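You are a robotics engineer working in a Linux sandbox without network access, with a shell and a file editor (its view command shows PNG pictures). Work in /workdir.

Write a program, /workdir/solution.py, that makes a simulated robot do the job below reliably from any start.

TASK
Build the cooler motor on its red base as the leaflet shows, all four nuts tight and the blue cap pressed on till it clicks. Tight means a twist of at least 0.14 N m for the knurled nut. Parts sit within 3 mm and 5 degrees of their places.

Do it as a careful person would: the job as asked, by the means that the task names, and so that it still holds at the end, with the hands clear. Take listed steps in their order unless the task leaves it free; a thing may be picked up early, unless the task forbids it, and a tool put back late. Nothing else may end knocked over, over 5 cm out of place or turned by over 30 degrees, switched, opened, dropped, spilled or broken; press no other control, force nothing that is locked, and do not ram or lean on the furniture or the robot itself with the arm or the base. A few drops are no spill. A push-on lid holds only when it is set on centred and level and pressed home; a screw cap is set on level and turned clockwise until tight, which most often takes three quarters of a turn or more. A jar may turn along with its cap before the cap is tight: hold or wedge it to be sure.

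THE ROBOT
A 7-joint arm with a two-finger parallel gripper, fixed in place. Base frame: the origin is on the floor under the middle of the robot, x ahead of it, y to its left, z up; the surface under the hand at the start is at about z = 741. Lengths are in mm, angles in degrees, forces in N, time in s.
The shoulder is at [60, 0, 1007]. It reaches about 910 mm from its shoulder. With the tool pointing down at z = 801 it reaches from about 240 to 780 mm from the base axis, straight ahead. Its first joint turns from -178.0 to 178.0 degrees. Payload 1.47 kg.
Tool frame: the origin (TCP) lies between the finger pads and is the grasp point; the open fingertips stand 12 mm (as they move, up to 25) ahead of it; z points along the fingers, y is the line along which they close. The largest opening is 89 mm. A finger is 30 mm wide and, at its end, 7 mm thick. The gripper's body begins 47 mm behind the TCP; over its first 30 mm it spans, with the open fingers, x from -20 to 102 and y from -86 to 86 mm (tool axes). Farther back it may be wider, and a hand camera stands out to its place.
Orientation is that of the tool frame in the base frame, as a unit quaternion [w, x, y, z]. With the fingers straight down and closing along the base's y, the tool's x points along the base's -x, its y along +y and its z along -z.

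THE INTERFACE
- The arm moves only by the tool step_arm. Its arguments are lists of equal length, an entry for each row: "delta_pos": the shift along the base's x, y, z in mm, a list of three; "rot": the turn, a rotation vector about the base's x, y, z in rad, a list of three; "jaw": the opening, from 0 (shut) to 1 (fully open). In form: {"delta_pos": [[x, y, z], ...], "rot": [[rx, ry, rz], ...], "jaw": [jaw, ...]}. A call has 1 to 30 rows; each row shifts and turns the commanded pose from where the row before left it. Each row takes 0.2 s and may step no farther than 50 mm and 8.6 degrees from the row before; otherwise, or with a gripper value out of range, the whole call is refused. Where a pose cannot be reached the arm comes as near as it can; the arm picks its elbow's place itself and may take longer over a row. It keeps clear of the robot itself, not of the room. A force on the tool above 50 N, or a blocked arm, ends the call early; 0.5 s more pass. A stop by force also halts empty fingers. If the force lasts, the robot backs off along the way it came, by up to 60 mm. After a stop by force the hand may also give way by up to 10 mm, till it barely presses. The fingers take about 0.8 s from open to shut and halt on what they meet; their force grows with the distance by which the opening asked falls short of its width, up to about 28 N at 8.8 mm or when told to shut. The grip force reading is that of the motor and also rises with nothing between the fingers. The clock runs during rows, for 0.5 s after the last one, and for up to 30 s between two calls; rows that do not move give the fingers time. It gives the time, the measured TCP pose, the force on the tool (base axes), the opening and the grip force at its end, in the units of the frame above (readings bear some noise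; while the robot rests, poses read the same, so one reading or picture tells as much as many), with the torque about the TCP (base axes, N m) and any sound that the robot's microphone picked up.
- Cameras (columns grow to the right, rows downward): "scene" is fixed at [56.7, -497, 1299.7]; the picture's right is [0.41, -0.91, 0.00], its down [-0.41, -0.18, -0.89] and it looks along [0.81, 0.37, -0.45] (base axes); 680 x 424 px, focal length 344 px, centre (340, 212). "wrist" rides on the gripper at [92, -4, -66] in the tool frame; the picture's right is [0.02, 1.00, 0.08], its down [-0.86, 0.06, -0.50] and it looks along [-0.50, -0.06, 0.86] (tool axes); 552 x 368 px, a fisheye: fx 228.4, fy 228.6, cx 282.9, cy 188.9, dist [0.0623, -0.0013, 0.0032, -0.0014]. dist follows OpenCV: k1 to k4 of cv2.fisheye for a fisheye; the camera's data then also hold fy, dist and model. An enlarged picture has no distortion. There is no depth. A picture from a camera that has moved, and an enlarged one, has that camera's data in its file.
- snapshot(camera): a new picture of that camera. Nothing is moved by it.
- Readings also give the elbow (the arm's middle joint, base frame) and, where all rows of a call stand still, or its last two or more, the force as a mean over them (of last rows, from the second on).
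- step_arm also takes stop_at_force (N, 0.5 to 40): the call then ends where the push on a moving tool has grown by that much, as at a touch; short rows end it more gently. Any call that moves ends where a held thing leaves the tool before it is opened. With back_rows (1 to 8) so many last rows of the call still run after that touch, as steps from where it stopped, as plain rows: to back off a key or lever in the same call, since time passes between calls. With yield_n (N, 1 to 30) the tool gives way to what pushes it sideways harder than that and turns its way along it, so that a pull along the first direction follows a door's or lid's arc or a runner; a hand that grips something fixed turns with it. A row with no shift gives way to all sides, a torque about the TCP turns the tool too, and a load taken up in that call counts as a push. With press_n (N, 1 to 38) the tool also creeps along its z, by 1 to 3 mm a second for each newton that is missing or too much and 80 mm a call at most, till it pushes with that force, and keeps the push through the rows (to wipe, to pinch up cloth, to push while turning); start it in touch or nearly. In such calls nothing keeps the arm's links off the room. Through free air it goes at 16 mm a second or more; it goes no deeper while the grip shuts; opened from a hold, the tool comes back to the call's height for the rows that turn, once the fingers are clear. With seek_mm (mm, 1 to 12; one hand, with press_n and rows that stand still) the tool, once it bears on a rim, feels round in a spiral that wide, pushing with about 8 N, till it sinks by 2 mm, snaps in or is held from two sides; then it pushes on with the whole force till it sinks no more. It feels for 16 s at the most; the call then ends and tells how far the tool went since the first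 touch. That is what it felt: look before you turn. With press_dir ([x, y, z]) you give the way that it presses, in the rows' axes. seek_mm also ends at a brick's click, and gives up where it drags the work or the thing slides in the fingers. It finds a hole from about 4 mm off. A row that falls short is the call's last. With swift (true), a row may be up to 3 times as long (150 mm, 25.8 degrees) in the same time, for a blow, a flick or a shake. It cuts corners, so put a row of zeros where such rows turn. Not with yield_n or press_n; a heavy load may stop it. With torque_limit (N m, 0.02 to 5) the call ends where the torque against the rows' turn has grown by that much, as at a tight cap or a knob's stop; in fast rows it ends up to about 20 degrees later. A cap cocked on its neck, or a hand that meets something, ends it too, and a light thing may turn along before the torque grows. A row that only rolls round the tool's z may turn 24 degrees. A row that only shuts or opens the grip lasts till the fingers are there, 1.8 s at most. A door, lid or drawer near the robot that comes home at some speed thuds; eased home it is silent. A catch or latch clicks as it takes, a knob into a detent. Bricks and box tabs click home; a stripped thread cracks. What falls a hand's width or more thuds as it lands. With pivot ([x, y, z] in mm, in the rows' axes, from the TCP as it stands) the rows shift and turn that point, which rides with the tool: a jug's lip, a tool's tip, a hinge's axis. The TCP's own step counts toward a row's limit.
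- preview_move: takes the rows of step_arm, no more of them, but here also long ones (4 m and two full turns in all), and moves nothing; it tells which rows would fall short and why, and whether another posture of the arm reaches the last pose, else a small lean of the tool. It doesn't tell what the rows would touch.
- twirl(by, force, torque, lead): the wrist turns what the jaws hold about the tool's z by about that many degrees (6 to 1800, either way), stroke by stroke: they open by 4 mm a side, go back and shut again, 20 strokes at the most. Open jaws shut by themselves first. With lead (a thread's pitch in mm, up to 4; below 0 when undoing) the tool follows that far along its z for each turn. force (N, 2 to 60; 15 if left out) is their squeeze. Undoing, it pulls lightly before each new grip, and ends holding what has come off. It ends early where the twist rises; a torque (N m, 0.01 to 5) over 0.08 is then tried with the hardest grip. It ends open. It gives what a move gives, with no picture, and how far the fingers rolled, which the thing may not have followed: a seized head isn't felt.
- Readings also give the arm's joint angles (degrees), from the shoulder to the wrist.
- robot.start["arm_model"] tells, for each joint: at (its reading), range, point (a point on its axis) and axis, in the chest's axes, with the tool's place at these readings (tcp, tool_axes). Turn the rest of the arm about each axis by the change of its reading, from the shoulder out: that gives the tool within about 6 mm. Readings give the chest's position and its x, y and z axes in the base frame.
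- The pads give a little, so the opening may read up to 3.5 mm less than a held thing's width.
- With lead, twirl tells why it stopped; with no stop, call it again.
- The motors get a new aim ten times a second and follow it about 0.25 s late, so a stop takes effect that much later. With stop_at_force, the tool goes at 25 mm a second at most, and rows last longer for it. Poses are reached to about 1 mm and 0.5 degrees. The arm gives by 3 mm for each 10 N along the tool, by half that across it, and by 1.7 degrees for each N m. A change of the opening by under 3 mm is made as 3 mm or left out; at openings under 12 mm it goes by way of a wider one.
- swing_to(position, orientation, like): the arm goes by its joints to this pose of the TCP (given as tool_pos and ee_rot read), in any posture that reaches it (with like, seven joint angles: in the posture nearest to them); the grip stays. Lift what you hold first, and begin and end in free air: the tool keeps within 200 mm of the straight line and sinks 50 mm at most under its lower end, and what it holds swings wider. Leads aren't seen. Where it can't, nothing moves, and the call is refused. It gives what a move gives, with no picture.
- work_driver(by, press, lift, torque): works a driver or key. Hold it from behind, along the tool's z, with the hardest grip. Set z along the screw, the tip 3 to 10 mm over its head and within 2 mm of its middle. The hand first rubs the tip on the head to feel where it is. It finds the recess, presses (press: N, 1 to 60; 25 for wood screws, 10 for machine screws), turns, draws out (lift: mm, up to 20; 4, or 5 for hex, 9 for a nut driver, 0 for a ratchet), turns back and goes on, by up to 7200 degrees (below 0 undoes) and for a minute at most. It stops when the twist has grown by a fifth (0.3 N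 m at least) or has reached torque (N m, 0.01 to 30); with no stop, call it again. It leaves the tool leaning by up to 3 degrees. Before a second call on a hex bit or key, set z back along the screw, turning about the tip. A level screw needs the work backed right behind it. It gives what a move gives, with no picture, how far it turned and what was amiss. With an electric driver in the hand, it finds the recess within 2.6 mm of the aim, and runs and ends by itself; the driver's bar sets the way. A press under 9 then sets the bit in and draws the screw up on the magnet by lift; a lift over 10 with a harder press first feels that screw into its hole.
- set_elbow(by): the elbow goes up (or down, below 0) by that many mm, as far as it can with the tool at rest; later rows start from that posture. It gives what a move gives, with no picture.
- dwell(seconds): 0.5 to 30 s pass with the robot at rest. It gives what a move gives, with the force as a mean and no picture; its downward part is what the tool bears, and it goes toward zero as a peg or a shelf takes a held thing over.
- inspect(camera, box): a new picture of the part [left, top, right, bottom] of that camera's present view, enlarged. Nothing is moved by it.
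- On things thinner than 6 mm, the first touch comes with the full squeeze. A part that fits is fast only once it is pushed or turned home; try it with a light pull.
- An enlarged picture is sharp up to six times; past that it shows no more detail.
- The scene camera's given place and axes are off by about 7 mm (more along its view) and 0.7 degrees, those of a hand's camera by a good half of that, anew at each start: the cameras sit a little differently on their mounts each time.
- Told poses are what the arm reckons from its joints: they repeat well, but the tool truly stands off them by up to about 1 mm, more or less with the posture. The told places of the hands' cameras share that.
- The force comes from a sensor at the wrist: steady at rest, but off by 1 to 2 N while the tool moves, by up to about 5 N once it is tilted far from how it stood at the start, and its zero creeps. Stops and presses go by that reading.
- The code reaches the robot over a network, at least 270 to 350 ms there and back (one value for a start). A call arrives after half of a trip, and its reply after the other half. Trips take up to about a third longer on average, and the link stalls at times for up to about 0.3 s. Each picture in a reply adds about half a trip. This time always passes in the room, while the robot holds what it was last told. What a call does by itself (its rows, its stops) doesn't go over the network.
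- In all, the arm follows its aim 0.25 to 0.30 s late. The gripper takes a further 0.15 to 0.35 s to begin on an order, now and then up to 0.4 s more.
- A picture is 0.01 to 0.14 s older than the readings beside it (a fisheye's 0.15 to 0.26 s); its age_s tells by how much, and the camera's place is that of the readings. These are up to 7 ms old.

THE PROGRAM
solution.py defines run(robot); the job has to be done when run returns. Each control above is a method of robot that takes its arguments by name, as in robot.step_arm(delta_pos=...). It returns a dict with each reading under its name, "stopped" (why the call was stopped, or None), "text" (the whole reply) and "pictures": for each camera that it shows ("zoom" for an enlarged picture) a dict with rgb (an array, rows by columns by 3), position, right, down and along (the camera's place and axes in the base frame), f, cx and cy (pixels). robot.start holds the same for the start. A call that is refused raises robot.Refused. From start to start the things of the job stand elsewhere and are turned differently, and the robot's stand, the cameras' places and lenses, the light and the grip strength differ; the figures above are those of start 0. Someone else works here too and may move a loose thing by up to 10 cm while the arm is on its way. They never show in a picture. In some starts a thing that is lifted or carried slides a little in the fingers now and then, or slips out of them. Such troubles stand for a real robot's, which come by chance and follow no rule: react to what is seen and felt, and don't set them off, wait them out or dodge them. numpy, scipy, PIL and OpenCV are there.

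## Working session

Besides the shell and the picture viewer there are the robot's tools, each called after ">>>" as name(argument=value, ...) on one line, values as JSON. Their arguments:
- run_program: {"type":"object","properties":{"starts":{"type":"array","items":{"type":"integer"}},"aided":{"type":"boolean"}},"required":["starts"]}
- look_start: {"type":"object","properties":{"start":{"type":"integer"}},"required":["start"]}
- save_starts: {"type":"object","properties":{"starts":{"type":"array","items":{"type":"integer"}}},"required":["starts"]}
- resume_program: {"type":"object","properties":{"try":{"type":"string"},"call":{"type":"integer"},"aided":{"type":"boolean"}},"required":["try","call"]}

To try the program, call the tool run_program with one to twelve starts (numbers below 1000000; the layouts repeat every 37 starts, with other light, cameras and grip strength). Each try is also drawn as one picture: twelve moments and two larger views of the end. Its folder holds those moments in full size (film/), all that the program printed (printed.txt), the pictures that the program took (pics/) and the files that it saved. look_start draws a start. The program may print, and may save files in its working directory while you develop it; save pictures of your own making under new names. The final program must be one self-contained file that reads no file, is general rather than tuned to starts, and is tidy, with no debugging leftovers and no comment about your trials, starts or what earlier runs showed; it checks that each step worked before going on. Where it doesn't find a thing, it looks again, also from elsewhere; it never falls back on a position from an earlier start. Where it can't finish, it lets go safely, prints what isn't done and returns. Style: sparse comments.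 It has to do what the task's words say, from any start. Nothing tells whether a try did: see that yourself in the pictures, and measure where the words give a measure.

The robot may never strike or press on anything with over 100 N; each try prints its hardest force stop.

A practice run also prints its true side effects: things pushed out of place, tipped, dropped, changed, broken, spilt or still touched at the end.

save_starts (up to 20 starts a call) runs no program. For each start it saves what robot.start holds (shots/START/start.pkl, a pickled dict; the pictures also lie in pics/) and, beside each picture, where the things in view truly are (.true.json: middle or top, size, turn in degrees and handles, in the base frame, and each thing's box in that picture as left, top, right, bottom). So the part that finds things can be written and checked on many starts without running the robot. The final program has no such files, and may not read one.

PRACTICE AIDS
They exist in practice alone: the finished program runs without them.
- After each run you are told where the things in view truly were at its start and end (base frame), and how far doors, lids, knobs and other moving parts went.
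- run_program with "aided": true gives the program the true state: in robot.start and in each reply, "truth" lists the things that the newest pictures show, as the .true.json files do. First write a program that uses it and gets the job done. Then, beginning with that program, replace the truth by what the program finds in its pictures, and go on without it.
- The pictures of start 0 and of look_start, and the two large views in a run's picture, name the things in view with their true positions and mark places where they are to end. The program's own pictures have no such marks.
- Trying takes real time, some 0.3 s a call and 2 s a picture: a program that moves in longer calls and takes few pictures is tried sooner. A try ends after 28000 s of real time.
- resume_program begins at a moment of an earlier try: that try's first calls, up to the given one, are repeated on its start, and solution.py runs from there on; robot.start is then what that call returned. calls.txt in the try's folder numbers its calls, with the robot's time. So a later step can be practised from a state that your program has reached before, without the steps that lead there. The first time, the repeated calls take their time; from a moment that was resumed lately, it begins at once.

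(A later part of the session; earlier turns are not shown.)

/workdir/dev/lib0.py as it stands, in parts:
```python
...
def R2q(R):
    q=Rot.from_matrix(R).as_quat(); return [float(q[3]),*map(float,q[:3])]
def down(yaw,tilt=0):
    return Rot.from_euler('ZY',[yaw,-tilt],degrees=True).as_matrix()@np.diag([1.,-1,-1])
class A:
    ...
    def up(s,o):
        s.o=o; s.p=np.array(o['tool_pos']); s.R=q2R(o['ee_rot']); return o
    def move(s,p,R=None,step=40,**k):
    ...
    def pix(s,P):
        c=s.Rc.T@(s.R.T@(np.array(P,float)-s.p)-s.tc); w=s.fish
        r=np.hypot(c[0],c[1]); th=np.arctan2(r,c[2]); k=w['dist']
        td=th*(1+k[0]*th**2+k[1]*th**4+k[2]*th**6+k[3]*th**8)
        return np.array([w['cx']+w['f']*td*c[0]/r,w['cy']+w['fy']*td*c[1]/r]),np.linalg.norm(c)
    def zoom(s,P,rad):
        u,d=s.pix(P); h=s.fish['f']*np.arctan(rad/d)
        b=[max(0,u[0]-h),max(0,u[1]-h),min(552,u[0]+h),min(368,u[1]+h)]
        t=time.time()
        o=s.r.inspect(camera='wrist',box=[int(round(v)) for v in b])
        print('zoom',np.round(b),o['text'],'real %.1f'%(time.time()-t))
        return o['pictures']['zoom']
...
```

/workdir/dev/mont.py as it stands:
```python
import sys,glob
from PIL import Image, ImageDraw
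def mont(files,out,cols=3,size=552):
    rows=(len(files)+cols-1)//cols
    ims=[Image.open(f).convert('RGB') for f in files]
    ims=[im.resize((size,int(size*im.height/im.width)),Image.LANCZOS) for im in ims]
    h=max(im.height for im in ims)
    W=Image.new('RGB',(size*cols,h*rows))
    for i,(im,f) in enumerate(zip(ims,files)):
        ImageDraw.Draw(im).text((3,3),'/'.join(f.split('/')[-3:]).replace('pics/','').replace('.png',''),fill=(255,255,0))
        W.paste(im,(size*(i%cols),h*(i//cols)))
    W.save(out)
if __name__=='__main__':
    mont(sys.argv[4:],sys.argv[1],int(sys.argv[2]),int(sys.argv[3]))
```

View /workdir/pics/a.png

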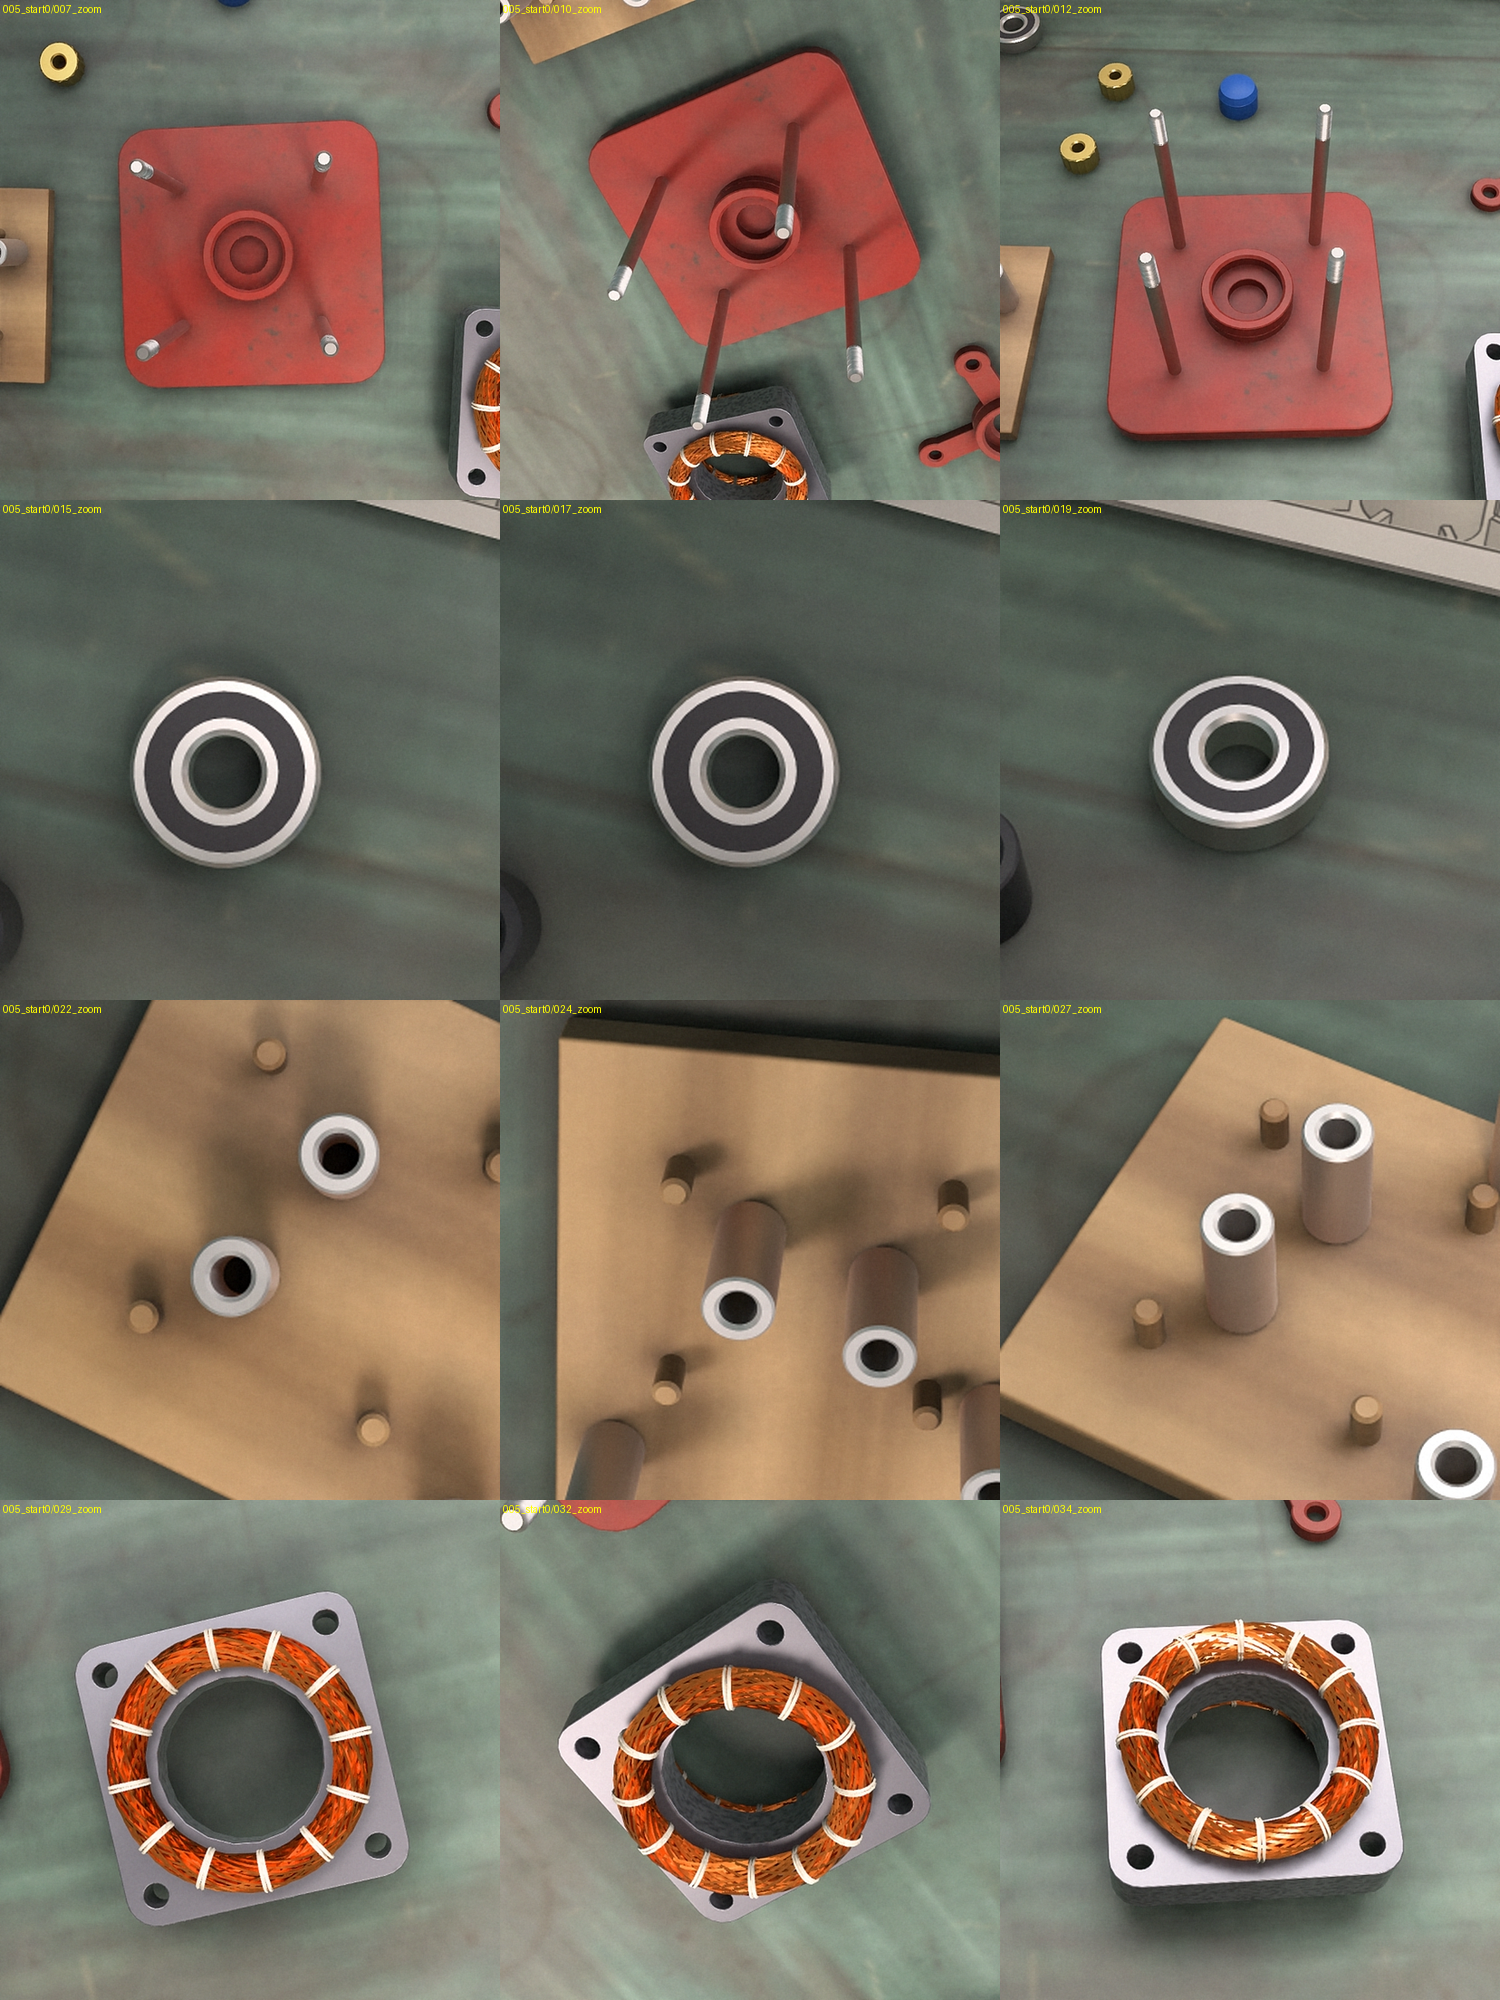

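View /workdir/pics/b.png

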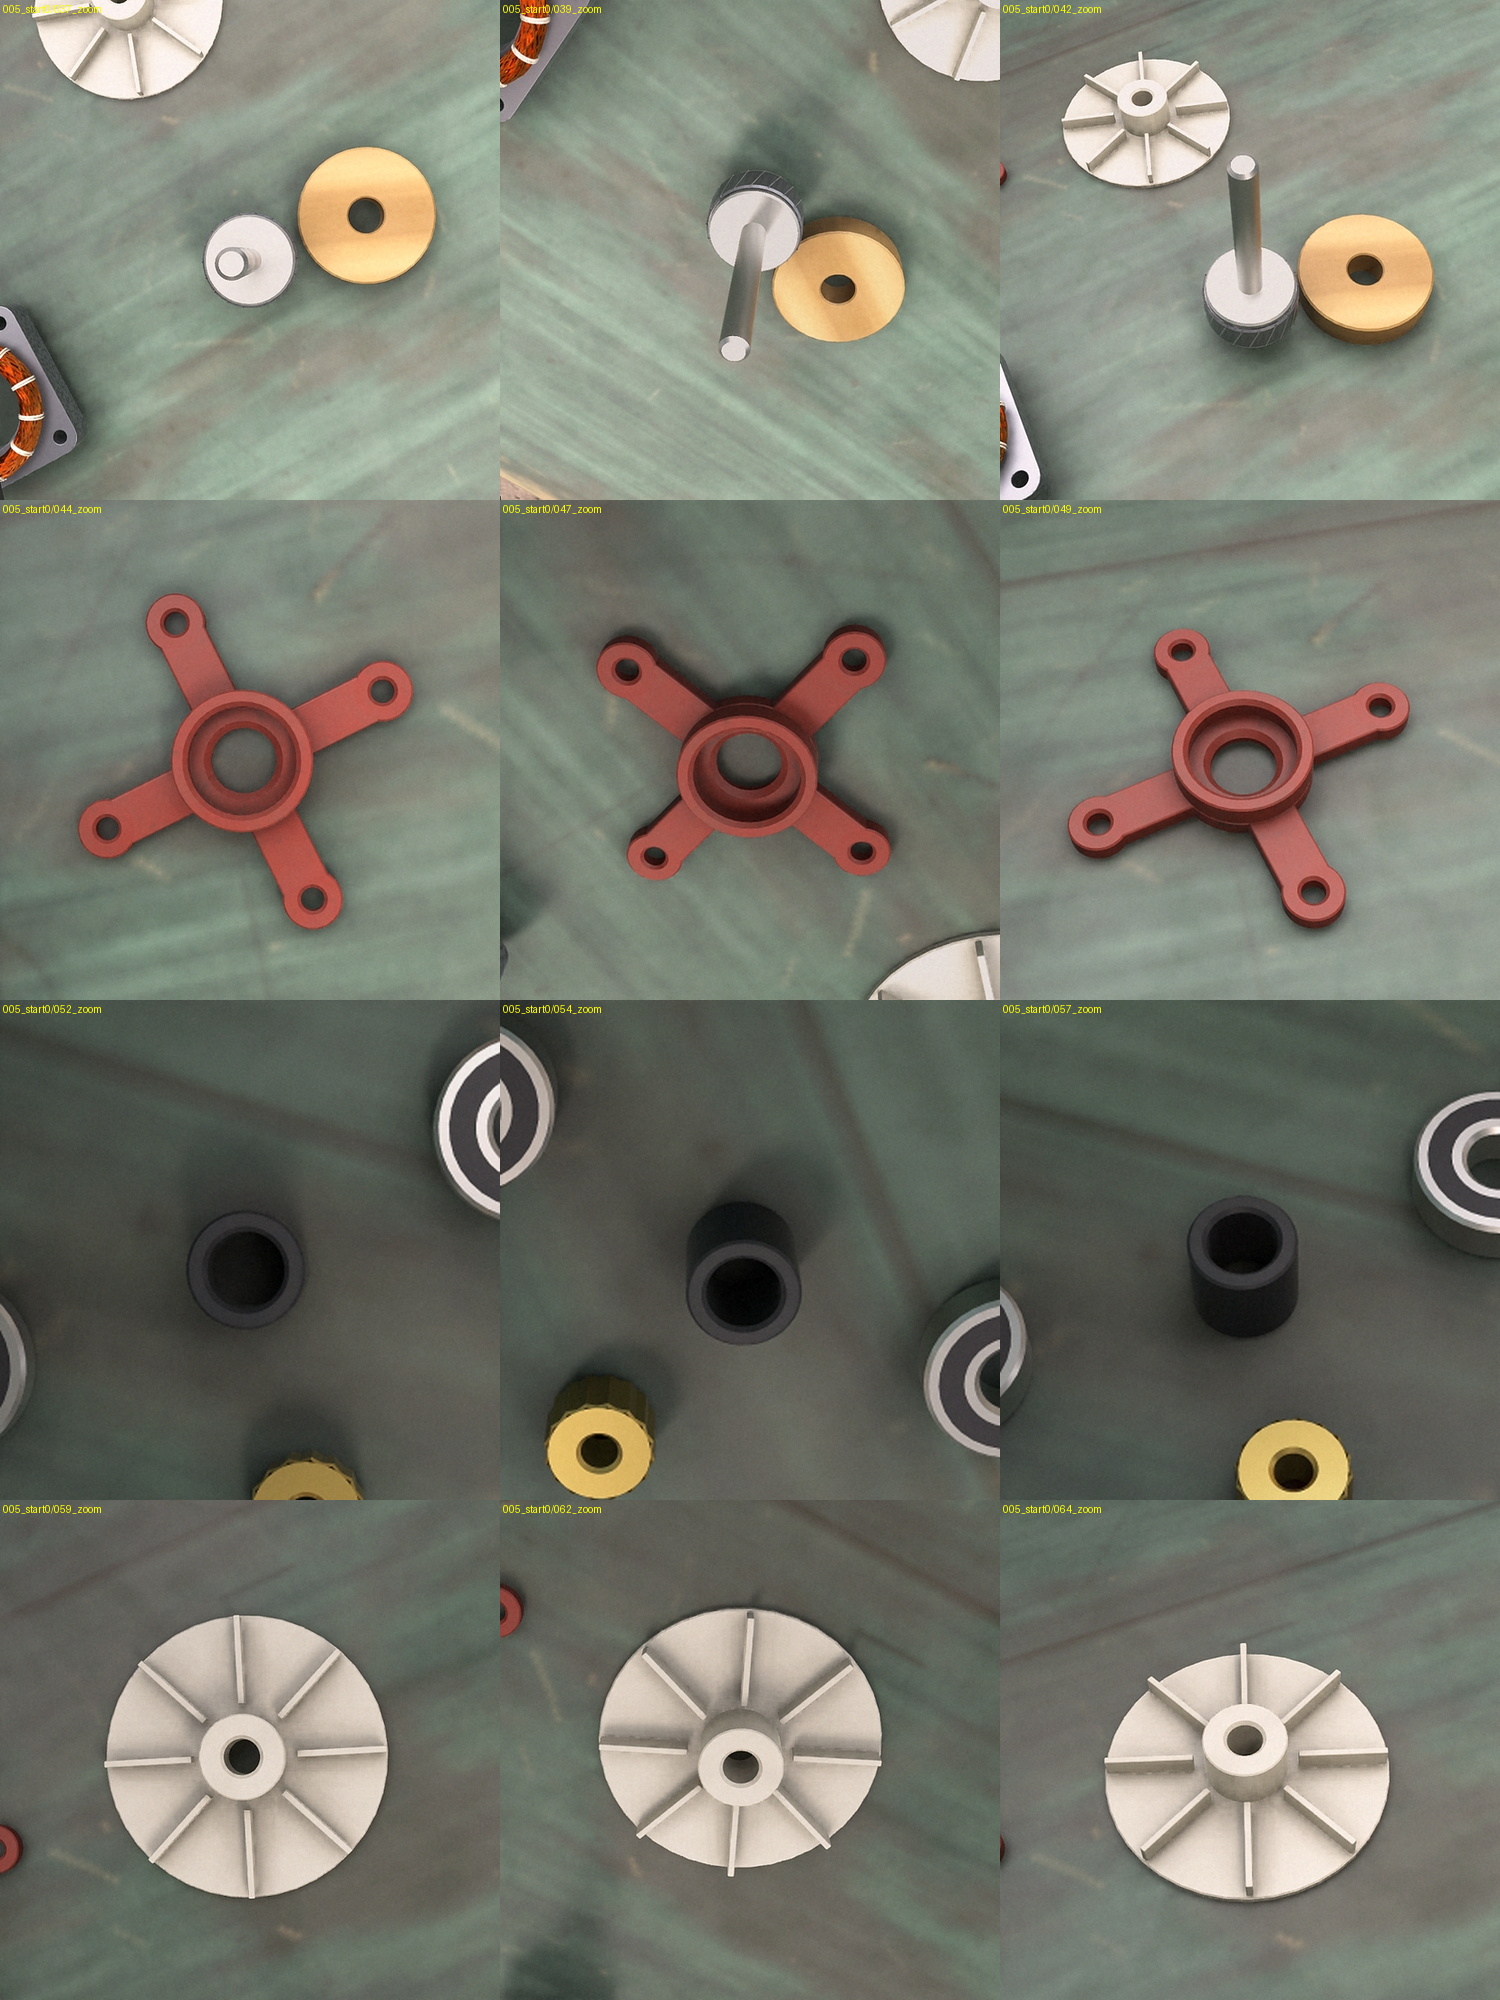

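```bash
cd /workdir && cat >> dev/lib0.py <<'EOF'
    def swing(s,p,R):
        az=np.degrees(np.arctan2(p[1],p[0]-60)); yaw=np.degrees(np.arctan2(R[1,0],R[0,0]))
        try:
            o=s.up(s.r.swing_to(position=[float(v) for v in p],orientation=R2q(R),like=[az,20,0,90,0,70,float(az-yaw)]))
            print('swing',np.round(p,1),'err',np.round(s.p-p,1),o['joint angles'],o['stopped'])
            return True
        except s.r.Refused as e:
            print('refused',e); return False
    def still(s,n=2):
        o=s.up(s.r.step_arm(delta_pos=[[0,0,0]]*n,rot=[[0,0,0]]*n,jaw=[s.jaw]*n)); print('still',o['tool_pos'],o['ee_rot'],o['wrist_force'],o['grip_width'],o['grasp_force']); return o
EOF
cat > dev/e2.py <<'EOF'
def run(robot):
    a=A(robot); z0=741
    tg={'b1':([785,108,751],22),'b2':([722,193,751],22),'sp':([576,140,778],75),'fan':([672,-339,762],25),'stator':([531,-167,773],60),'base':([597,-34,846],60)}
    log=[]
    rng=np.random.default_rng(0)
    poses=[([580,60,960],y,0,0) for y in (0,40,80,120,160,-40,-80,-120,-160)]
    poses+=[(p,0,0,0) for p in ([500,60,960],[660,60,960],[580,-60,960],[580,200,960],[580,60,1060],[580,120,900],[580,-220,980],[700,160,900])]
    poses+=[([580,60,980],0,25,0),([700,60,980],0,35,0),([580,60,980],0,-20,0),([580,60,980],0,0,25),([580,60,980],0,0,-25),([580,60,980],90,25,0),([580,60,980],-90,25,0),([580,60,960],0,0,0)]
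    for i,(p,y,t,r) in enumerate(poses):
        R=down(y,t)@Rot.from_euler('x',r,degrees=True).as_matrix()
        if not a.swing(p,R): continue
        a.still(2)
        for n,(P,rad) in tg.items():
            u,d=a.pix(P)
            if np.hypot(u[0]-283,u[1]-189)>200 or not 25<u[1]<300: continue
            try: z=a.zoom(P,rad)
            except robot.Refused as e: print(e); continue
            log.append((i,n,{k:v for k,v in a.o.items() if k!='pictures'},z))
    pickle.dump((robot.start,log),open('cal.pkl','wb'))
    print('small moves')
    a.swing([400,0,850],down(0)); a.still(2); a.still(2)
    for d in ([0.3,0,0],[0,0.3,0],[0,0,-.3],[1,0,0],[0,1,0],[0,0,-1],[20,0,0],[0,20,0],[0,0,-40]):
        o=a.up(robot.step_arm(delta_pos=[d],rot=[[0,0,0]],jaw=[1])); print(d,o['tool_pos'],o['ee_rot']); a.still(2)
        o=robot.dwell(seconds=1); print('dwell',o['tool_pos'],o['ee_rot'])
    for j in (1,.75,.5,.25,0):
        a.jaw=j; a.move([420,20,775],down(0)); a.still(3)
        o=a.move([420,20,745],down(0),step=1,stop_at_force=4); print(o['text'] if j==1 else '')
        a.still(3)
        a.move([420,20,785],down(0))
    sc=robot.start['pictures']['scene']
    p=sc['position']+480*sc['along']+np.array([0,0,-60])
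    for j,rz in ((1,0),(.4,0),(.15,0),(.15,90)):
        a.jaw=j
        R=np.array([sc['along'],sc['right'],sc['down']]).T@Rot.from_euler('z',rz,degrees=True).as_matrix()
        if j==1: a.move([420,20,950])
        a.swing(p,R); a.still(5)
        z=robot.inspect(camera='scene',box=[220,90,460,300])['pictures']['zoom']
        pickle.dump((a.p,a.R,z,a.o['grip_width']),open(f'grip_{j}_{rz}.pkl','wb'))
EOF
cat dev/lib0.py dev/e2.py > solution.py
```

```text
(no output)
```

>>> run_program(starts=[0], aided=true)

```text
start 0: the program ran to its end; ended at 247 s after 208 calls; force stops 0; side effects: none; picture: runs/006_start0/film.png
truly, at the start (base frame, mm): motor base middle [597.0, -34.0, 793.0], turned -88.0 degrees; sealed bearing middle [785.0, 108.0, 746.0], turned -67.0 degrees; sealed bearing middle [722.0, 193.0, 746.0], turned -78.0 degrees; stud spacer middle [576.0, 204.0, 764.0], turned -118.0 degrees; stud spacer middle [550.0, 153.0, 764.0], turned 134.0 degrees; stud spacer middle [573.0, 112.0, 764.0], turned -122.0 degrees; stud spacer middle [546.0, 93.0, 764.0], turned 80.0 degrees; stud spacer middle [600.0, 196.0, 764.0], turned 86.0 degrees; stud spacer middle [623.0, 168.0, 764.0], turned 132.0 degrees; stud spacer middle [601.0, 108.0, 764.0], turned 9.0 degrees; stud spacer middle [599.0, 78.0, 764.0], turned 132.0 degrees; rewound stator middle [531.0, -167.0, 762.0], turned -93.0 degrees; motor rotor middle [522.0, -324.0, 806.0], turned -114.0 degrees; bearing bracket middle [673.0, -199.0, 748.0], turned -123.0 degrees; shaft sleeve middle [751.0, 147.0, 750.0], turned -81.0 degrees; cooling fan middle [672.0, -339.0, 751.0], turned -68.0 degrees
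truly, at the end (base frame, mm): motor base middle [597.0, -34.0, 793.0], turned -88.0 degrees; sealed bearing middle [785.0, 108.0, 746.0], turned -67.0 degrees; sealed bearing middle [722.0, 193.0, 746.0], turned -78.0 degrees; stud spacer middle [576.0, 204.0, 764.0], turned -118.0 degrees; stud spacer middle [550.0, 153.0, 764.0], turned 134.0 degrees; stud spacer middle [573.0, 112.0, 764.0], turned -122.0 degrees; stud spacer middle [546.0, 93.0, 764.0], turned 80.0 degrees; stud spacer middle [600.0, 196.0, 764.0], turned 86.0 degrees; stud spacer middle [623.0, 168.0, 764.0], turned 132.0 degrees; stud spacer middle [601.0, 108.0, 764.0], turned 9.0 degrees; stud spacer middle [599.0, 78.0, 764.0], turned 132.0 degrees; rewound stator middle [531.0, -167.0, 762.0], turned -93.0 degrees; motor rotor middle [522.0, -324.0, 806.0], turned -114.0 degrees; bearing bracket middle [673.0, -199.0, 748.0], turned -123.0 degrees; shaft sleeve middle [751.0, 147.0, 750.0], turned -81.0 degrees; cooling fan middle [672.0, -339.0, 751.0], turned -68.0 degrees
.0, 0.0, -0.003] [-0.5, 0.4, 0.4] 44.8 0.0
move [420  20 785] err [ 0.4 -0.3  0.2] [0.46 0.11 0.  ] [1.8, 1.0, 1.2, 151.3, 1.1, 27.8, 2.1] None [-0.2, 0.2, 0.0] real 0.8 sim 1.2
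move [420  20 775] err [0. 0. 0.] [ 0.11 -0.11  0.  ] [1.9, 2.7, 1.2, 151.8, 0.0, 25.4, 3.2] None [-0.7, 0.0, 0.4] real 0.8 sim 1.5
still [420.0, 20.0, 775.1] [-0.001, 1.0, 0.0, 0.001] [-0.4, 0.4, -0.1] 22.0 0.1
move [420  20 745] err [ 0.1  0.1 21.5] [ 0.11 -0.11  0.  ] [1.9, 4.4, 1.2, 151.8, -0.1, 23.7, 3.3] stopped in row 10: the force on the tool changed by as much as was asked; the commanded pose now lies on the row's line, as far along as the tool got [0.0, 0.1, 0.5] real 1.5 sim 2.8

still [420.0, 20.1, 766.5] [-0.001, 1.0, 0.0, 0.001] [-0.2, 0.1, 0.3] 22.0 0.0
move [420  20 785] err [-0.5  0.1 -0.6] [ 0.11 -0.11  0.  ] [1.9, 0.8, 1.2, 151.7, 0.1, 27.3, 3.1] None [-0.1, 0.0, -0.1] real 0.5 sim 1.0
move [420  20 775] err [0.  0.4 0.7] [-0.34 -0.23  0.  ] [2.1, 2.6, 1.2, 151.8, -1.1, 25.5, 4.3] None [-0.1, 0.0, 0.1] real 0.9 sim 1.6
still [420.1, 20.4, 775.8] [0.003, 1.0, 0.0, 0.002] [-0.3, 0.2, 0.0] 0.0 22.8
move [420  20 745] err [ 0.5  0.3 20.8] [-0.34 -0.23  0.  ] [2.1, 4.6, 1.2, 151.7, -1.3, 23.5, 4.4] stopped in row 12: the force on the tool changed by as much as was asked; the commanded pose now lies on the row's line, as far along as the tool got [-0.3, 0.4, 0.0] real 1.7 sim 3.3

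still [420.5, 20.3, 765.8] [0.003, 1.0, 0.0, 0.002] [-0.5, 0.2, 0.1] 0.0 23.0
move [420  20 785] err [ 0.2 -0.3 -0.1] [0.23 0.34 0.  ] [1.7, 1.1, 1.3, 151.2, 0.7, 28.1, 2.4] None [0.0, 0.7, 0.1] real 0.7 sim 1.1
move [420  20 950] err [-0.6 -0.1 -0.5] [-0.11 -0.23  0.11] [1.8, -20.0, 1.2, 140.0, 0.6, 60.1, 2.6] None [-0.5, -0.2, -0.2] real 1.1 sim 1.8
swing [ 447.9 -320.1 1025. ] err [ 0.   0.2 -0. ] [-19.3, 17.1, -12.1, 87.0, -18.0, 91.6, -53.7] None
still [447.8, -320.0, 1025.0] [0.049, 0.952, 0.205, -0.222] [-0.3, 0.2, 0.0] 88.7 0.0
swing [ 447.9 -320.1 1025. ] err [ 0.   0.2 -0. ] [-19.3, 17.1, -12.1, 87.0, -18.0, 91.6, -53.7] None
still [447.9, -319.9, 1025.0] [0.049, 0.952, 0.205, -0.222] [-0.3, 0.3, -0.1] 35.3 0.1
swing [ 447.9 -320.1 1025. ] err [ 0.   0.2 -0. ] [-19.3, 17.1, -12.1, 87.0, -18.0, 91.6, -53.7] None
still [447.9, -319.9, 1025.0] [0.049, 0.952, 0.205, -0.222] [-0.1, 0.1, -0.2] 13.1 0.1
swing [ 447.9 -320.1 1025. ] err [-0.1 -0.7 -0.2] [-17.9, 17.4, -13.9, 86.7, -17.5, 91.6, 36.1] None
still [448.0, -320.7, 1024.6] [0.192, 0.817, -0.529, -0.124] [-0.3, 0.1, -0.1] 13.1 0.0
```

```bash
cd /workdir && grep -E "^(swing|refused)" runs/006_start0/printed.txt | head -26 | cut -c1-150; sed -n '/small moves/,$p' runs/006_start0/printed.txt | head -62 | cut -c1-130; f=(runs/006_start0/pics/*zoom.png); python3 dev/mont.py pics/a.png 2 680 ${f[@]: -4}
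```

```text
swing [580  60 960] err [ 0.  -0.5 -0.5] [8.3, 10.6, -2.0, 105.2, 0.6, 64.3, 6.3] None
swing [580  60 960] err [-0.2 -0.1 -0.2] [5.5, 10.5, 1.2, 105.2, -0.2, 64.3, -33.3] None
swing [580  60 960] err [-0.3 -0.2 -0.1] [2.6, 10.5, 4.3, 105.3, -0.9, 64.2, -72.8] None
swing [580  60 960] err [-0.1 -0.4 -0.2] [-0.4, 10.5, 7.5, 105.4, -1.6, 64.1, -112.5] None
swing [580  60 960] err [-0.2 -0.1 -0.2] [-3.4, 10.5, 10.7, 105.5, -2.2, 64.0, -152.1] None
swing [580  60 960] err [-0.2  0.1  0.1] [10.2, 10.5, -4.0, 105.3, 0.9, 64.1, 45.9] None
swing [580  60 960] err [-0.2  0.   0. ] [13.0, 10.5, -6.9, 105.4, 1.4, 64.1, 85.5] None
swing [580  60 960] err [ 0.1 -0.5 -0.1] [15.7, 10.5, -9.9, 105.4, 2.0, 64.0, 125.2] None
swing [580  60 960] err [-0.1  0.5  0.1] [18.5, 10.6, -12.8, 105.4, 2.6, 64.1, 164.6] None
swing [500  60 960] err [0.  0.2 0.1] [14.6, -4.3, -6.7, 122.9, -0.4, 61.4, 8.1] None
swing [660  60 960] err [-0.5  0.1 -0.5] [6.1, 26.7, -0.6, 82.3, 0.3, 71.2, 5.5] None
swing [580 -60 960] err [ 0.4  1.  -0.2] [-2.4, 10.7, -4.4, 104.9, 0.9, 64.5, -7.1] None
swing [580 200 960] err [ 0.7 -0.3  0.4] [22.0, 17.2, -1.2, 96.1, 0.5, 66.8, 20.6] None
swing [ 580   60 1060] err [0.  0.  0.3] [-3.3, 8.9, 10.9, 91.0, -1.5, 80.2, 7.7] None
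swing [580 120 900] err [ 0.  -0.2 -0.7] [13.7, 16.1, -0.9, 108.0, 0.5, 56.2, 12.7] None
swing [ 580 -220  980] err [ 0.1 -0.7  0.1] [-21.4, 18.2, -1.9, 91.4, 0.9, 70.6, -23.6] None
swing [700 160 900] err [-0.1  0.3  0.1] [13.9, 42.1, 0.3, 67.5, -0.3, 70.5, 14.2] None
swing [580  60 980] err [-0.1 -0.3 -0.2] [10.7, -5.4, -3.4, 130.1, -7.0, 30.4, 12.3] None
swing [700  60 980] err [0.  0.1 0.5] [-37.2, 18.7, 45.2, 111.1, -37.4, 24.0, 32.4] None
swing [580  60 980] err [-0.6  0.8 -0.2] [3.7, 28.0, 2.9, 75.3, 0.8, 96.5, 6.3] None
swing [580  60 980] err [-0.6  0.5 -0.3] [-18.0, 10.6, 15.8, 104.9, 23.8, 67.9, -12.0] None
swing [580  60 980] err [0.5 0.1 0.2] [25.1, 14.7, -9.5, 98.2, -22.1, 75.3, 22.9] None
swing [580  60 980] err [ 0.5 -0.2  0.2] [-14.6, 10.6, 12.0, 104.6, 24.7, 68.3, -102.7] None
swing [580  60 980] err [ 0.2 -0.2 -0.2] [27.1, 14.9, -11.8, 98.2, -21.7, 75.3, 112.6] None
swing [580  60 960] err [-0.2  0.  -0.4] [10.0, 10.5, -3.6, 105.4, 0.5, 64.0, 6.1] None
swing [400   0 850] err [-0.5 -0.1 -0.3] [0.5, -14.1, -0.4, 153.2, -0.4, 40.6, 0.4] None
small moves
swing [400   0 850] err [-0.5 -0.1 -0.3] [0.5, -14.1, -0.4, 153.2, -0.4, 40.6, 0.4] None
still [399.9, 0.1, 849.8] [0.002, 1.0, 0.0, 0.002] [0.2, 0.2, 0.5] 88.7 0.1
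still [399.9, 0.1, 849.8] [0.002, 1.0, 0.0, 0.002] [0.1, 0.3, 0.2] 88.7 0.2
[0.3, 0, 0] [399.9, 0.1, 849.8] [0.002, 1.0, 0.0, 0.002]
still [399.9, 0.1, 849.8] [0.002, 1.0, 0.0, 0.002] [0.2, 0.3, 0.5] 88.7 0.1
dwell [399.9, 0.1, 849.8] [0.002, 1.0, 0.0, 0.002]
[0, 0.3, 0] [399.9, 0.1, 849.8] [0.002, 1.0, 0.0, 0.002]
still [399.9, 0.1, 849.8] [0.002, 1.0, 0.0, 0.002] [0.0, 0.3, 0.6] 88.7 0.1
dwell [399.9, 0.1, 849.8] [0.002, 1.0, 0.0, 0.002]
[0, 0, -0.3] [399.9, 0.1, 849.8] [0.002, 1.0, 0.0, 0.002]
still [399.9, 0.1, 849.8] [0.002, 1.0, 0.0, 0.002] [0.2, 0.2, 0.5] 88.7 0.1
dwell [399.9, 0.1, 849.8] [0.002, 1.0, 0.0, 0.002]
[1, 0, 0] [400.9, 0.6, 849.5] [0.002, 1.0, 0.0, 0.002]
still [400.9, 0.5, 849.5] [0.002, 1.0, 0.0, 0.002] [0.0, 0.2, 0.1] 88.7 0.1
dwell [400.9, 0.5, 849.5] [0.002, 1.0, 0.0, 0.002]
[0, 1, 0] [401.3, 1.9, 849.7] [0.002, 1.0, 0.001, 0.002]
still [401.3, 1.9, 849.7] [0.002, 1.0, 0.0, 0.002] [0.1, -0.1, 0.2] 88.7 0.0
dwell [401.3, 1.9, 849.7] [0.002, 1.0, 0.0, 0.002]
[0, 0, -1] [401.5, 2.0, 848.8] [0.002, 1.0, 0.0, 0.002]
still [401.5, 2.0, 848.9] [0.002, 1.0, 0.0, 0.002] [-0.6, 0.0, 0.3] 88.7 0.0
dwell [401.5, 2.0, 848.9] [0.002, 1.0, 0.0, 0.002]
[20, 0, 0] [421.0, 0.9, 848.2] [0.002, 1.0, 0.0, 0.001]
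still [420.8, 0.9, 848.3] [0.002, 1.0, 0.0, 0.002] [-0.3, 0.2, 0.7] 88.7 0.0
dwell [420.8, 0.9, 848.3] [0.002, 1.0, 0.0, 0.002]
[0, 20, 0] [421.1, 21.4, 848.1] [0.002, 1.0, 0.0, 0.002]
still [421.3, 21.3, 848.2] [0.002, 1.0, 0.0, 0.002] [-0.5, 0.2, 0.1] 88.7 0.0
dwell [421.3, 21.3, 848.2] [0.002, 1.0, 0.0, 0.002]
[0, 0, -40] [422.0, 21.6, 809.0] [0.002, 1.0, 0.0, 0.001]
still [420.9, 21.1, 808.5] [0.002, 1.0, 0.0, 0.002] [-0.3, 0.0, 0.3] 88.7 0.0
dwell [420.9, 21.1, 808.5] [0.002, 1.0, 0.0, 0.002]
move [420  20 775] err [0.1 0.4 0.5] [0.34 0.   0.  ] [1.9, 2.7, 1.3, 151.6, 0.5, 25.8, 2.7] None [0.2, 0.1, 0.4] real 0.7 sim 2.9
still [420.1, 20.4, 775.5] [-0.003, 1.0, 0.0, 0.0] [0.0, -0.1, 0.2] 88.7 0.0
move [420  20 745] err [0.4 0.8 8.8] [0.23 0.   0.  ] [1.9, 7.1, 1.2, 151.6, 0.2, 21.4, 3.0] stopped in row 24: the force on the t
time: 187.7
tool_pos: [420.4, 20.8, 753.8]
ee_rot: [-0.002, 1.0, 0.0, 0.0]
wrist_force: [-0.3, 0.2, 0.5]
torque: [-0.03, -0.01, 0.0]
grip_width: 88.7
grasp_force: 0.2
joint angles: [1.9, 7.1, 1.2, 151.6, 0.2, 21.4, 3.0]
elbow: [147.8, 4.1, 1291.0]
joints allow a turn about the tool's z of: [180.0, -220.0]
chest position: [0.1, 0.1, 1007.1]
chest axes: [[1.0, 0.0, 0.0], [0.0, 1.0, 0.0], [0.0, 0.0, 1.0]]
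stopped in row 24: the force on the tool changed by as much as was asked; the commanded pose now lies on the row's line, as far al
still [420.4, 20.8, 753.8] [-0.002, 1.0, 0.0, 0.0] [-0.5, -0.3, 0.5] 88.7 0.1
move [420  20 785] err [-0.2 -0.8  0.2] [-0.23  0.23  0.  ] [2.1, 0.9, 0.9, 151.4, -0.4, 27.9, 3.4] None [-0.5, -0.3, 0.2] real 0.
move [420  20 775] err [-0.3  0.1 -0.3] [ 0.   -0.11  0.  ] [2.1, 2.7, 1.0, 151.8, -0.1, 25.4, 3.3] None [-0.2, 0.4, 0.3] real 0.8
still [419.7, 20.1, 774.7] [0.0, 1.0, 0.0, 0.001] [0.0, 0.3, 0.4] 66.8 0.1
move [420  20 745] err [-0.2  0.2 15.6] [ 0.   -0.11  0.  ] [2.2, 5.5, 1.0, 151.8, -0.2, 22.6, 3.4] stopped in row 17: the force o

still [419.7, 20.2, 760.7] [0.0, 1.0, 0.0, 0.001] [-0.2, 0.0, 0.8] 66.8 0.1
move [420  20 785] err [-0.4  0.3  0.1] [ 0.   -0.23  0.  ] [2.1, 0.8, 1.1, 151.6, 0.0, 27.4, 3.2] None [-0.7, -0.1, 0.0] real 0.8
move [420  20 775] err [ 0.5 -0.8  0.3] [-0.23  0.34  0.  ] [2.1, 2.9, 1.0, 151.2, -0.5, 26.2, 3.5] None [-0.3, -0.2, 0.0] real 0.
still [420.5, 19.2, 775.3] [0.002, 1.0, 0.0, -0.003] [-0.4, -0.1, 0.1] 44.8 0.2
move [420  20 745] err [ 0.2  0.  20.1] [-0.11  0.34  0.  ] [2.1, 4.9, 1.0, 151.3, -0.5, 24.1, 3.7] stopped in row 13: the force o

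still [420.4, 20.0, 765.1] [0.002, 1.0, 0.0, -0.003] [-0.5, 0.4, 0.4] 44.8 0.0
move [420  20 785] err [ 0.4 -0.3  0.2] [0.46 0.11 0.  ] [1.8, 1.0, 1.2, 151.3, 1.1, 27.8, 2.1] None [-0.2, 0.2, 0.0] real 0.8 sim
move [420  20 775] err [0. 0. 0.] [ 0.11 -0.11  0.  ] [1.9, 2.7, 1.2, 151.8, 0.0, 25.4, 3.2] None [-0.7, 0.0, 0.4] real 0.8 sim 1.
```

View /workdir/pics/a.png

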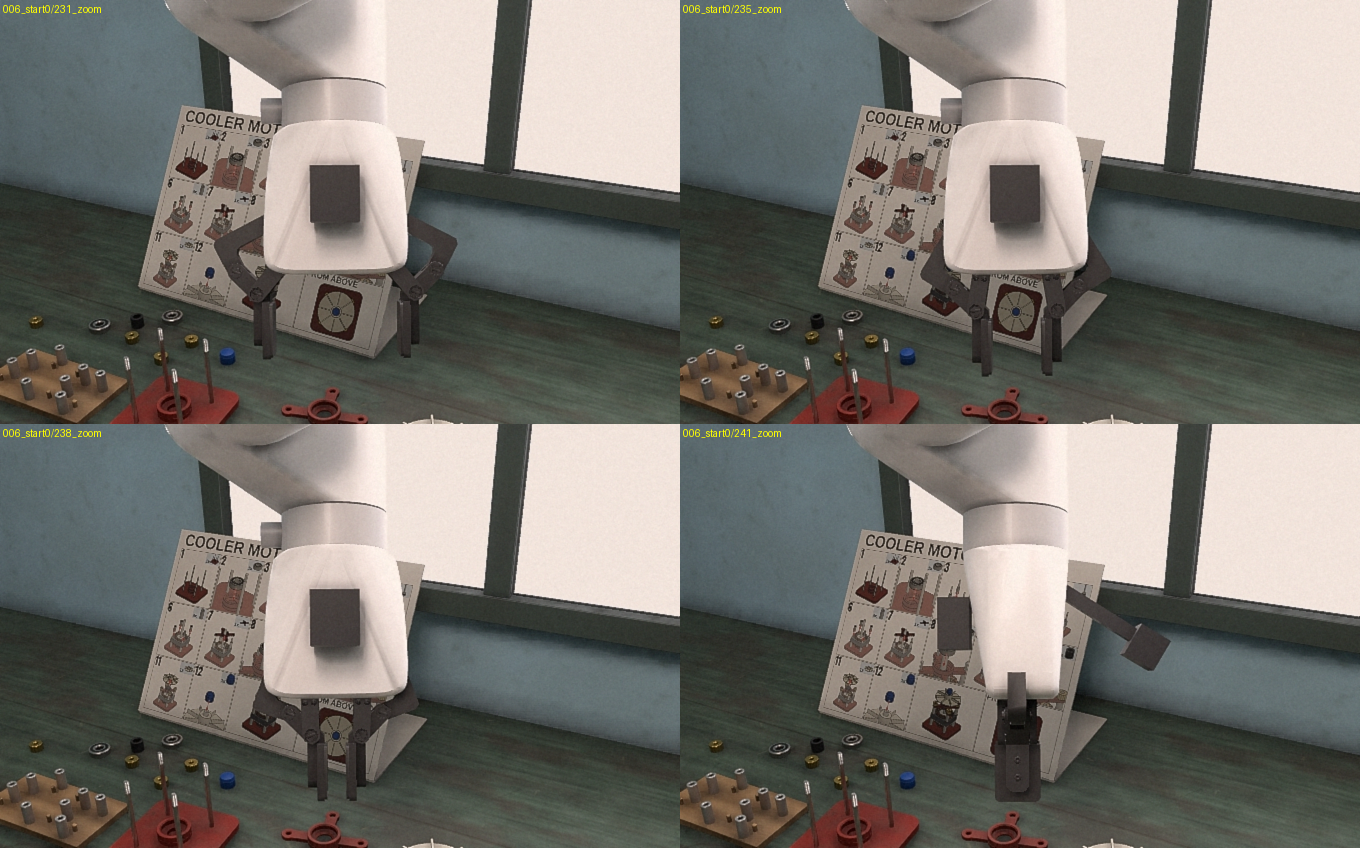

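```bash
cd /workdir && cat > dev/e3.py <<'EOF'
def run(robot):
    a=A(robot)
    a.swing([600,0,930],down(0)); a.still(2)
    cmd=np.array([600,0,930.]); Rc=down(0)
    def go(d,w=(0,0,0),n=1,z=0,**k):
        nonlocal cmd,Rc
        p0=a.p
        d=np.array(d,float); w=np.radians(w)
        o=a.up(robot.step_arm(delta_pos=[(d/n).tolist()]*n+[[0,0,0]]*z,rot=[(w/n).tolist()]*n+[[0,0,0]]*z,jaw=[1]*(n+z),**k))
        cmd=cmd+d; Rc=Rot.from_rotvec(w).as_matrix()@Rc
        print(d,np.degrees(w).round(2),n,'cum',(a.p-cmd).round(1),'inc',(a.p-p0-d).round(1),'rot',np.degrees(Rot.from_matrix(a.R@Rc.T).as_rotvec()).round(1))
    for i in range(6): go([.2,0,0],z=1)
    for i in range(4): go([0,.6,0],z=1)
    for i in range(8): go([0,0,-10*(-1)**i],z=2)
    for i in range(6): go([0,0,-2],z=1)
    for i in range(4): go([0,0,-10*(-1)**i],n=10,z=2)
    print('stop')
    for i in range(4): go([0,0,-10*(-1)**i],n=5,z=2,stop_at_force=10)
    print('rot')
    for i in range(4): go([0,0,-10*(-1)**i],w=(0,0,.01),z=2)
    for i in range(6): go([0,0,0],w=(0,0,5*(-1)**i),z=2)
    for i in range(4): go([0,0,0],w=(.2,0,0),z=2)
    for i in range(4): go([0,100*(-1)**i,0],n=3,z=2)
EOF
cat dev/lib0.py dev/e3.py > solution.py
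python3 - <<'EOF'
import pickle,numpy as np,cv2
out=[]
for f,ax in (('grip_1_0',1),('grip_0.15_0',1),('grip_0.15_90',0)):
    p,R,z,w=pickle.load(open(f'/workdir/runs/006_start0/{f}.pkl','rb'))
    u,v=np.meshgrid(np.arange(-100,115,.4),np.arange(-200,45,.4))
    P=p+u[...,None]*R[:,ax]+v[...,None]*R[:,2]-z['position']
    d=P@z['along']; im=cv2.remap(z['rgb'],(z['cx']+z['f']*(P@z['right'])/d).astype('f4'),(z['cy']+z['f']*(P@z['down'])/d).astype('f4'),cv2.INTER_CUBIC)
    im=(255*(im/255.)**.7).astype('u1')
    for x in range(-100,115,20):
        for y in range(-200,45,20):
            cv2.drawMarker(im,(int((x+100)/.4),int((y+200)/.4)),(0,255,255) if x and y else (255,0,0),cv2.MARKER_CROSS,5)
    out.append(im)
cv2.imwrite('/workdir/pics/a.png',np.hstack(out)[...,::-1])
EOF
```

```text
(no output)
```

>>> run_program(starts=[0], aided=true)

```text
start 0: the program ran to its end; ended at 86 s after 52 calls; force stops 0; side effects: none; picture: runs/007_start0/film.png
truly, at the start (base frame, mm): motor base middle [597.0, -34.0, 793.0], turned -88.0 degrees; sealed bearing middle [785.0, 108.0, 746.0], turned -67.0 degrees; sealed bearing middle [722.0, 193.0, 746.0], turned -78.0 degrees; stud spacer middle [576.0, 204.0, 764.0], turned -118.0 degrees; stud spacer middle [550.0, 153.0, 764.0], turned 134.0 degrees; stud spacer middle [573.0, 112.0, 764.0], turned -122.0 degrees; stud spacer middle [546.0, 93.0, 764.0], turned 80.0 degrees; stud spacer middle [600.0, 196.0, 764.0], turned 86.0 degrees; stud spacer middle [623.0, 168.0, 764.0], turned 132.0 degrees; stud spacer middle [601.0, 108.0, 764.0], turned 9.0 degrees; stud spacer middle [599.0, 78.0, 764.0], turned 132.0 degrees; rewound stator middle [531.0, -167.0, 762.0], turned -93.0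 degrees; motor rotor middle [522.0, -324.0, 806.0], turned -114.0 degrees; bearing bracket middle [673.0, -199.0, 748.0], turned -123.0 degrees; shaft sleeve middle [751.0, 147.0, 750.0], turned -81.0 degrees; cooling fan middle [672.0, -339.0, 751.0], turned -68.0 degrees
truly, at the end (base frame, mm): motor base middle [597.0, -34.0, 793.0], turned -88.0 degrees; sealed bearing middle [785.0, 108.0, 746.0], turned -67.0 degrees; sealed bearing middle [722.0, 193.0, 746.0], turned -78.0 degrees; stud spacer middle [576.0, 204.0, 764.0], turned -118.0 degrees; stud spacer middle [550.0, 153.0, 764.0], turned 134.0 degrees; stud spacer middle [573.0, 112.0, 764.0], turned -122.0 degrees; stud spacer middle [546.0, 93.0, 764.0], turned 80.0 degrees; stud spacer middle [600.0, 196.0, 764.0], turned 86.0 degrees; stud spacer middle [623.0, 168.0, 764.0], turned 132.0 degrees; stud spacer middle [601.0, 108.0, 764.0], turned 9.0 degrees; stud spacer middle [599.0, 78.0, 764.0], turned 132.0 degrees; rewound stator middle [531.0, -167.0, 762.0], turned -93.0 degrees; motor rotor middle [522.0, -324.0, 806.0], turned -114.0 degrees; bearing bracket middle [673.0, -199.0, 748.0], turned -123.0 degrees; shaft sleeve middle [751.0, 147.0, 750.0], turned -81.0 degrees; cooling fan middle [672.0, -339.0, 751.0], turned -68.0 degrees
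0.] 1 cum [0.1 0.3 0. ] inc [-0.1  0.  -0.1] rot [0.  0.2 0.1]
[ 0.  0. -2.] [0. 0. 0.] 1 cum [0.1 0.4 0. ] inc [0.  0.1 0. ] rot [0.  0.2 0.1]
[  0.   0. -10.] [0. 0. 0.] 10 cum [-0.3  0.   0.1] inc [-0.4 -0.4  0.1] rot [0.  0.2 0.1]
[ 0.  0. 10.] [0. 0. 0.] 10 cum [-0.2  0.   0. ] inc [ 0.1  0.  -0.1] rot [0.  0.1 0.1]
[  0.   0. -10.] [0. 0. 0.] 10 cum [-0.1  0.  -0.2] inc [ 0.1  0.  -0.2] rot [0.  0.2 0.1]
[ 0.  0. 10.] [0. 0. 0.] 10 cum [-0.2  0.   0.1] inc [-0.1  0.   0.3] rot [0.  0.1 0.1]
stop
[  0.   0. -10.] [0. 0. 0.] 5 cum [-0.  -0.4  0.4] inc [ 0.2 -0.4  0.3] rot [0.  0.2 0.1]
[ 0.  0. 10.] [0. 0. 0.] 5 cum [-0.1 -0.3 -0.1] inc [-0.1  0.1 -0.5] rot [0.  0.1 0.1]
[  0.   0. -10.] [0. 0. 0.] 5 cum [-0.  -0.4  0.4] inc [ 0.1 -0.1  0.5] rot [0.  0.2 0.1]
[ 0.  0. 10.] [0. 0. 0.] 5 cum [ 0.2 -0.6 -0.1] inc [ 0.2 -0.2 -0.5] rot [0.  0.1 0.1]
rot
[  0.   0. -10.] [0.   0.   0.01] 1 cum [0.1 0.3 0.2] inc [-0.1  0.9  0.3] rot [-0.   0.1  0.1]
[ 0.  0. 10.] [0.   0.   0.01] 1 cum [-0.5 -0.2  0.6] inc [-0.6 -0.5  0.4] rot [-0.   0.1  0.1]
[  0.   0. -10.] [0.   0.   0.01] 1 cum [-0.3  0.  -0.2] inc [ 0.2  0.2 -0.8] rot [-0.   0.2  0.1]
[ 0.  0. 10.] [0.   0.   0.01] 1 cum [-0.4  0.   0. ] inc [-0.1  0.   0.2] rot [-0.   0.1  0.1]
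[0. 0. 0.] [0. 0. 5.] 1 cum [-0.5  0.  -0.1] inc [-0.1  0.  -0.1] rot [-0.   0.1  0. ]
[0. 0. 0.] [ 0.  0. -5.] 1 cum [ 0.1 -0.1  0. ] inc [ 0.6 -0.1  0.1] rot [-0.   0.1  0.2]
[0. 0. 0.] [0. 0. 5.] 1 cum [0.1 0.  0. ] inc [0.  0.1 0. ] rot [-0.   0.1  0. ]
[0. 0. 0.] [ 0.  0. -5.] 1 cum [ 0.1 -0.3  0. ] inc [ 0.  -0.3  0. ] rot [-0.   0.1  0.2]
[0. 0. 0.] [0. 0. 5.] 1 cum [ 0.1 -0.3  0. ] inc [0. 0. 0.] rot [-0.   0.1 -0.2]
[0. 0. 0.] [ 0.  0. -5.] 1 cum [ 0.1 -0.4  0. ] inc [ 0.  -0.1  0. ] rot [-0.   0.1 -0. ]
[0. 0. 0.] [0.2 0.  0. ] 1 cum [ 0.1 -0.3  0. ] inc [0.  0.1 0. ] rot [-0.2  0.1 -0. ]
[0. 0. 0.] [0.2 0.  0. ] 1 cum [ 0.1 -0.4  0. ] inc [ 0.  -0.1  0. ] rot [-0.4  0.1 -0. ]
[0. 0. 0.] [0.2 0.  0. ] 1 cum [-0.4  0.4  0. ] inc [-0.5  0.8  0. ] rot [ 0.1 -0.1 -0. ]
[0. 0. 0.] [0.2 0.  0. ] 1 cum [-0.4  0.4  0. ] inc [0. 0. 0.] rot [-0.1 -0.1 -0. ]
[  0. 100.   0.] [0. 0. 0.] 3 cum [-0.   0.3  0.3] inc [ 0.4 -0.1  0.3] rot [-0.1 -0.1  0.1]
[   0. -100.    0.] [0. 0. 0.] 3 cum [-0.4 -0.   0.3] inc [-0.4 -0.3  0. ] rot [-0.1 -0.1 -0. ]
[  0. 100.   0.] [0. 0. 0.] 3 cum [-0.1  0.2 -0.3] inc [ 0.3  0.2 -0.6] rot [-0.1 -0.1  0.1]
[   0. -100.    0.] [0. 0. 0.] 3 cum [-0.1 -0.6 -0.4] inc [ 0.  -0.8 -0.1] rot [-0.1 -0.1 -0. ]
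```

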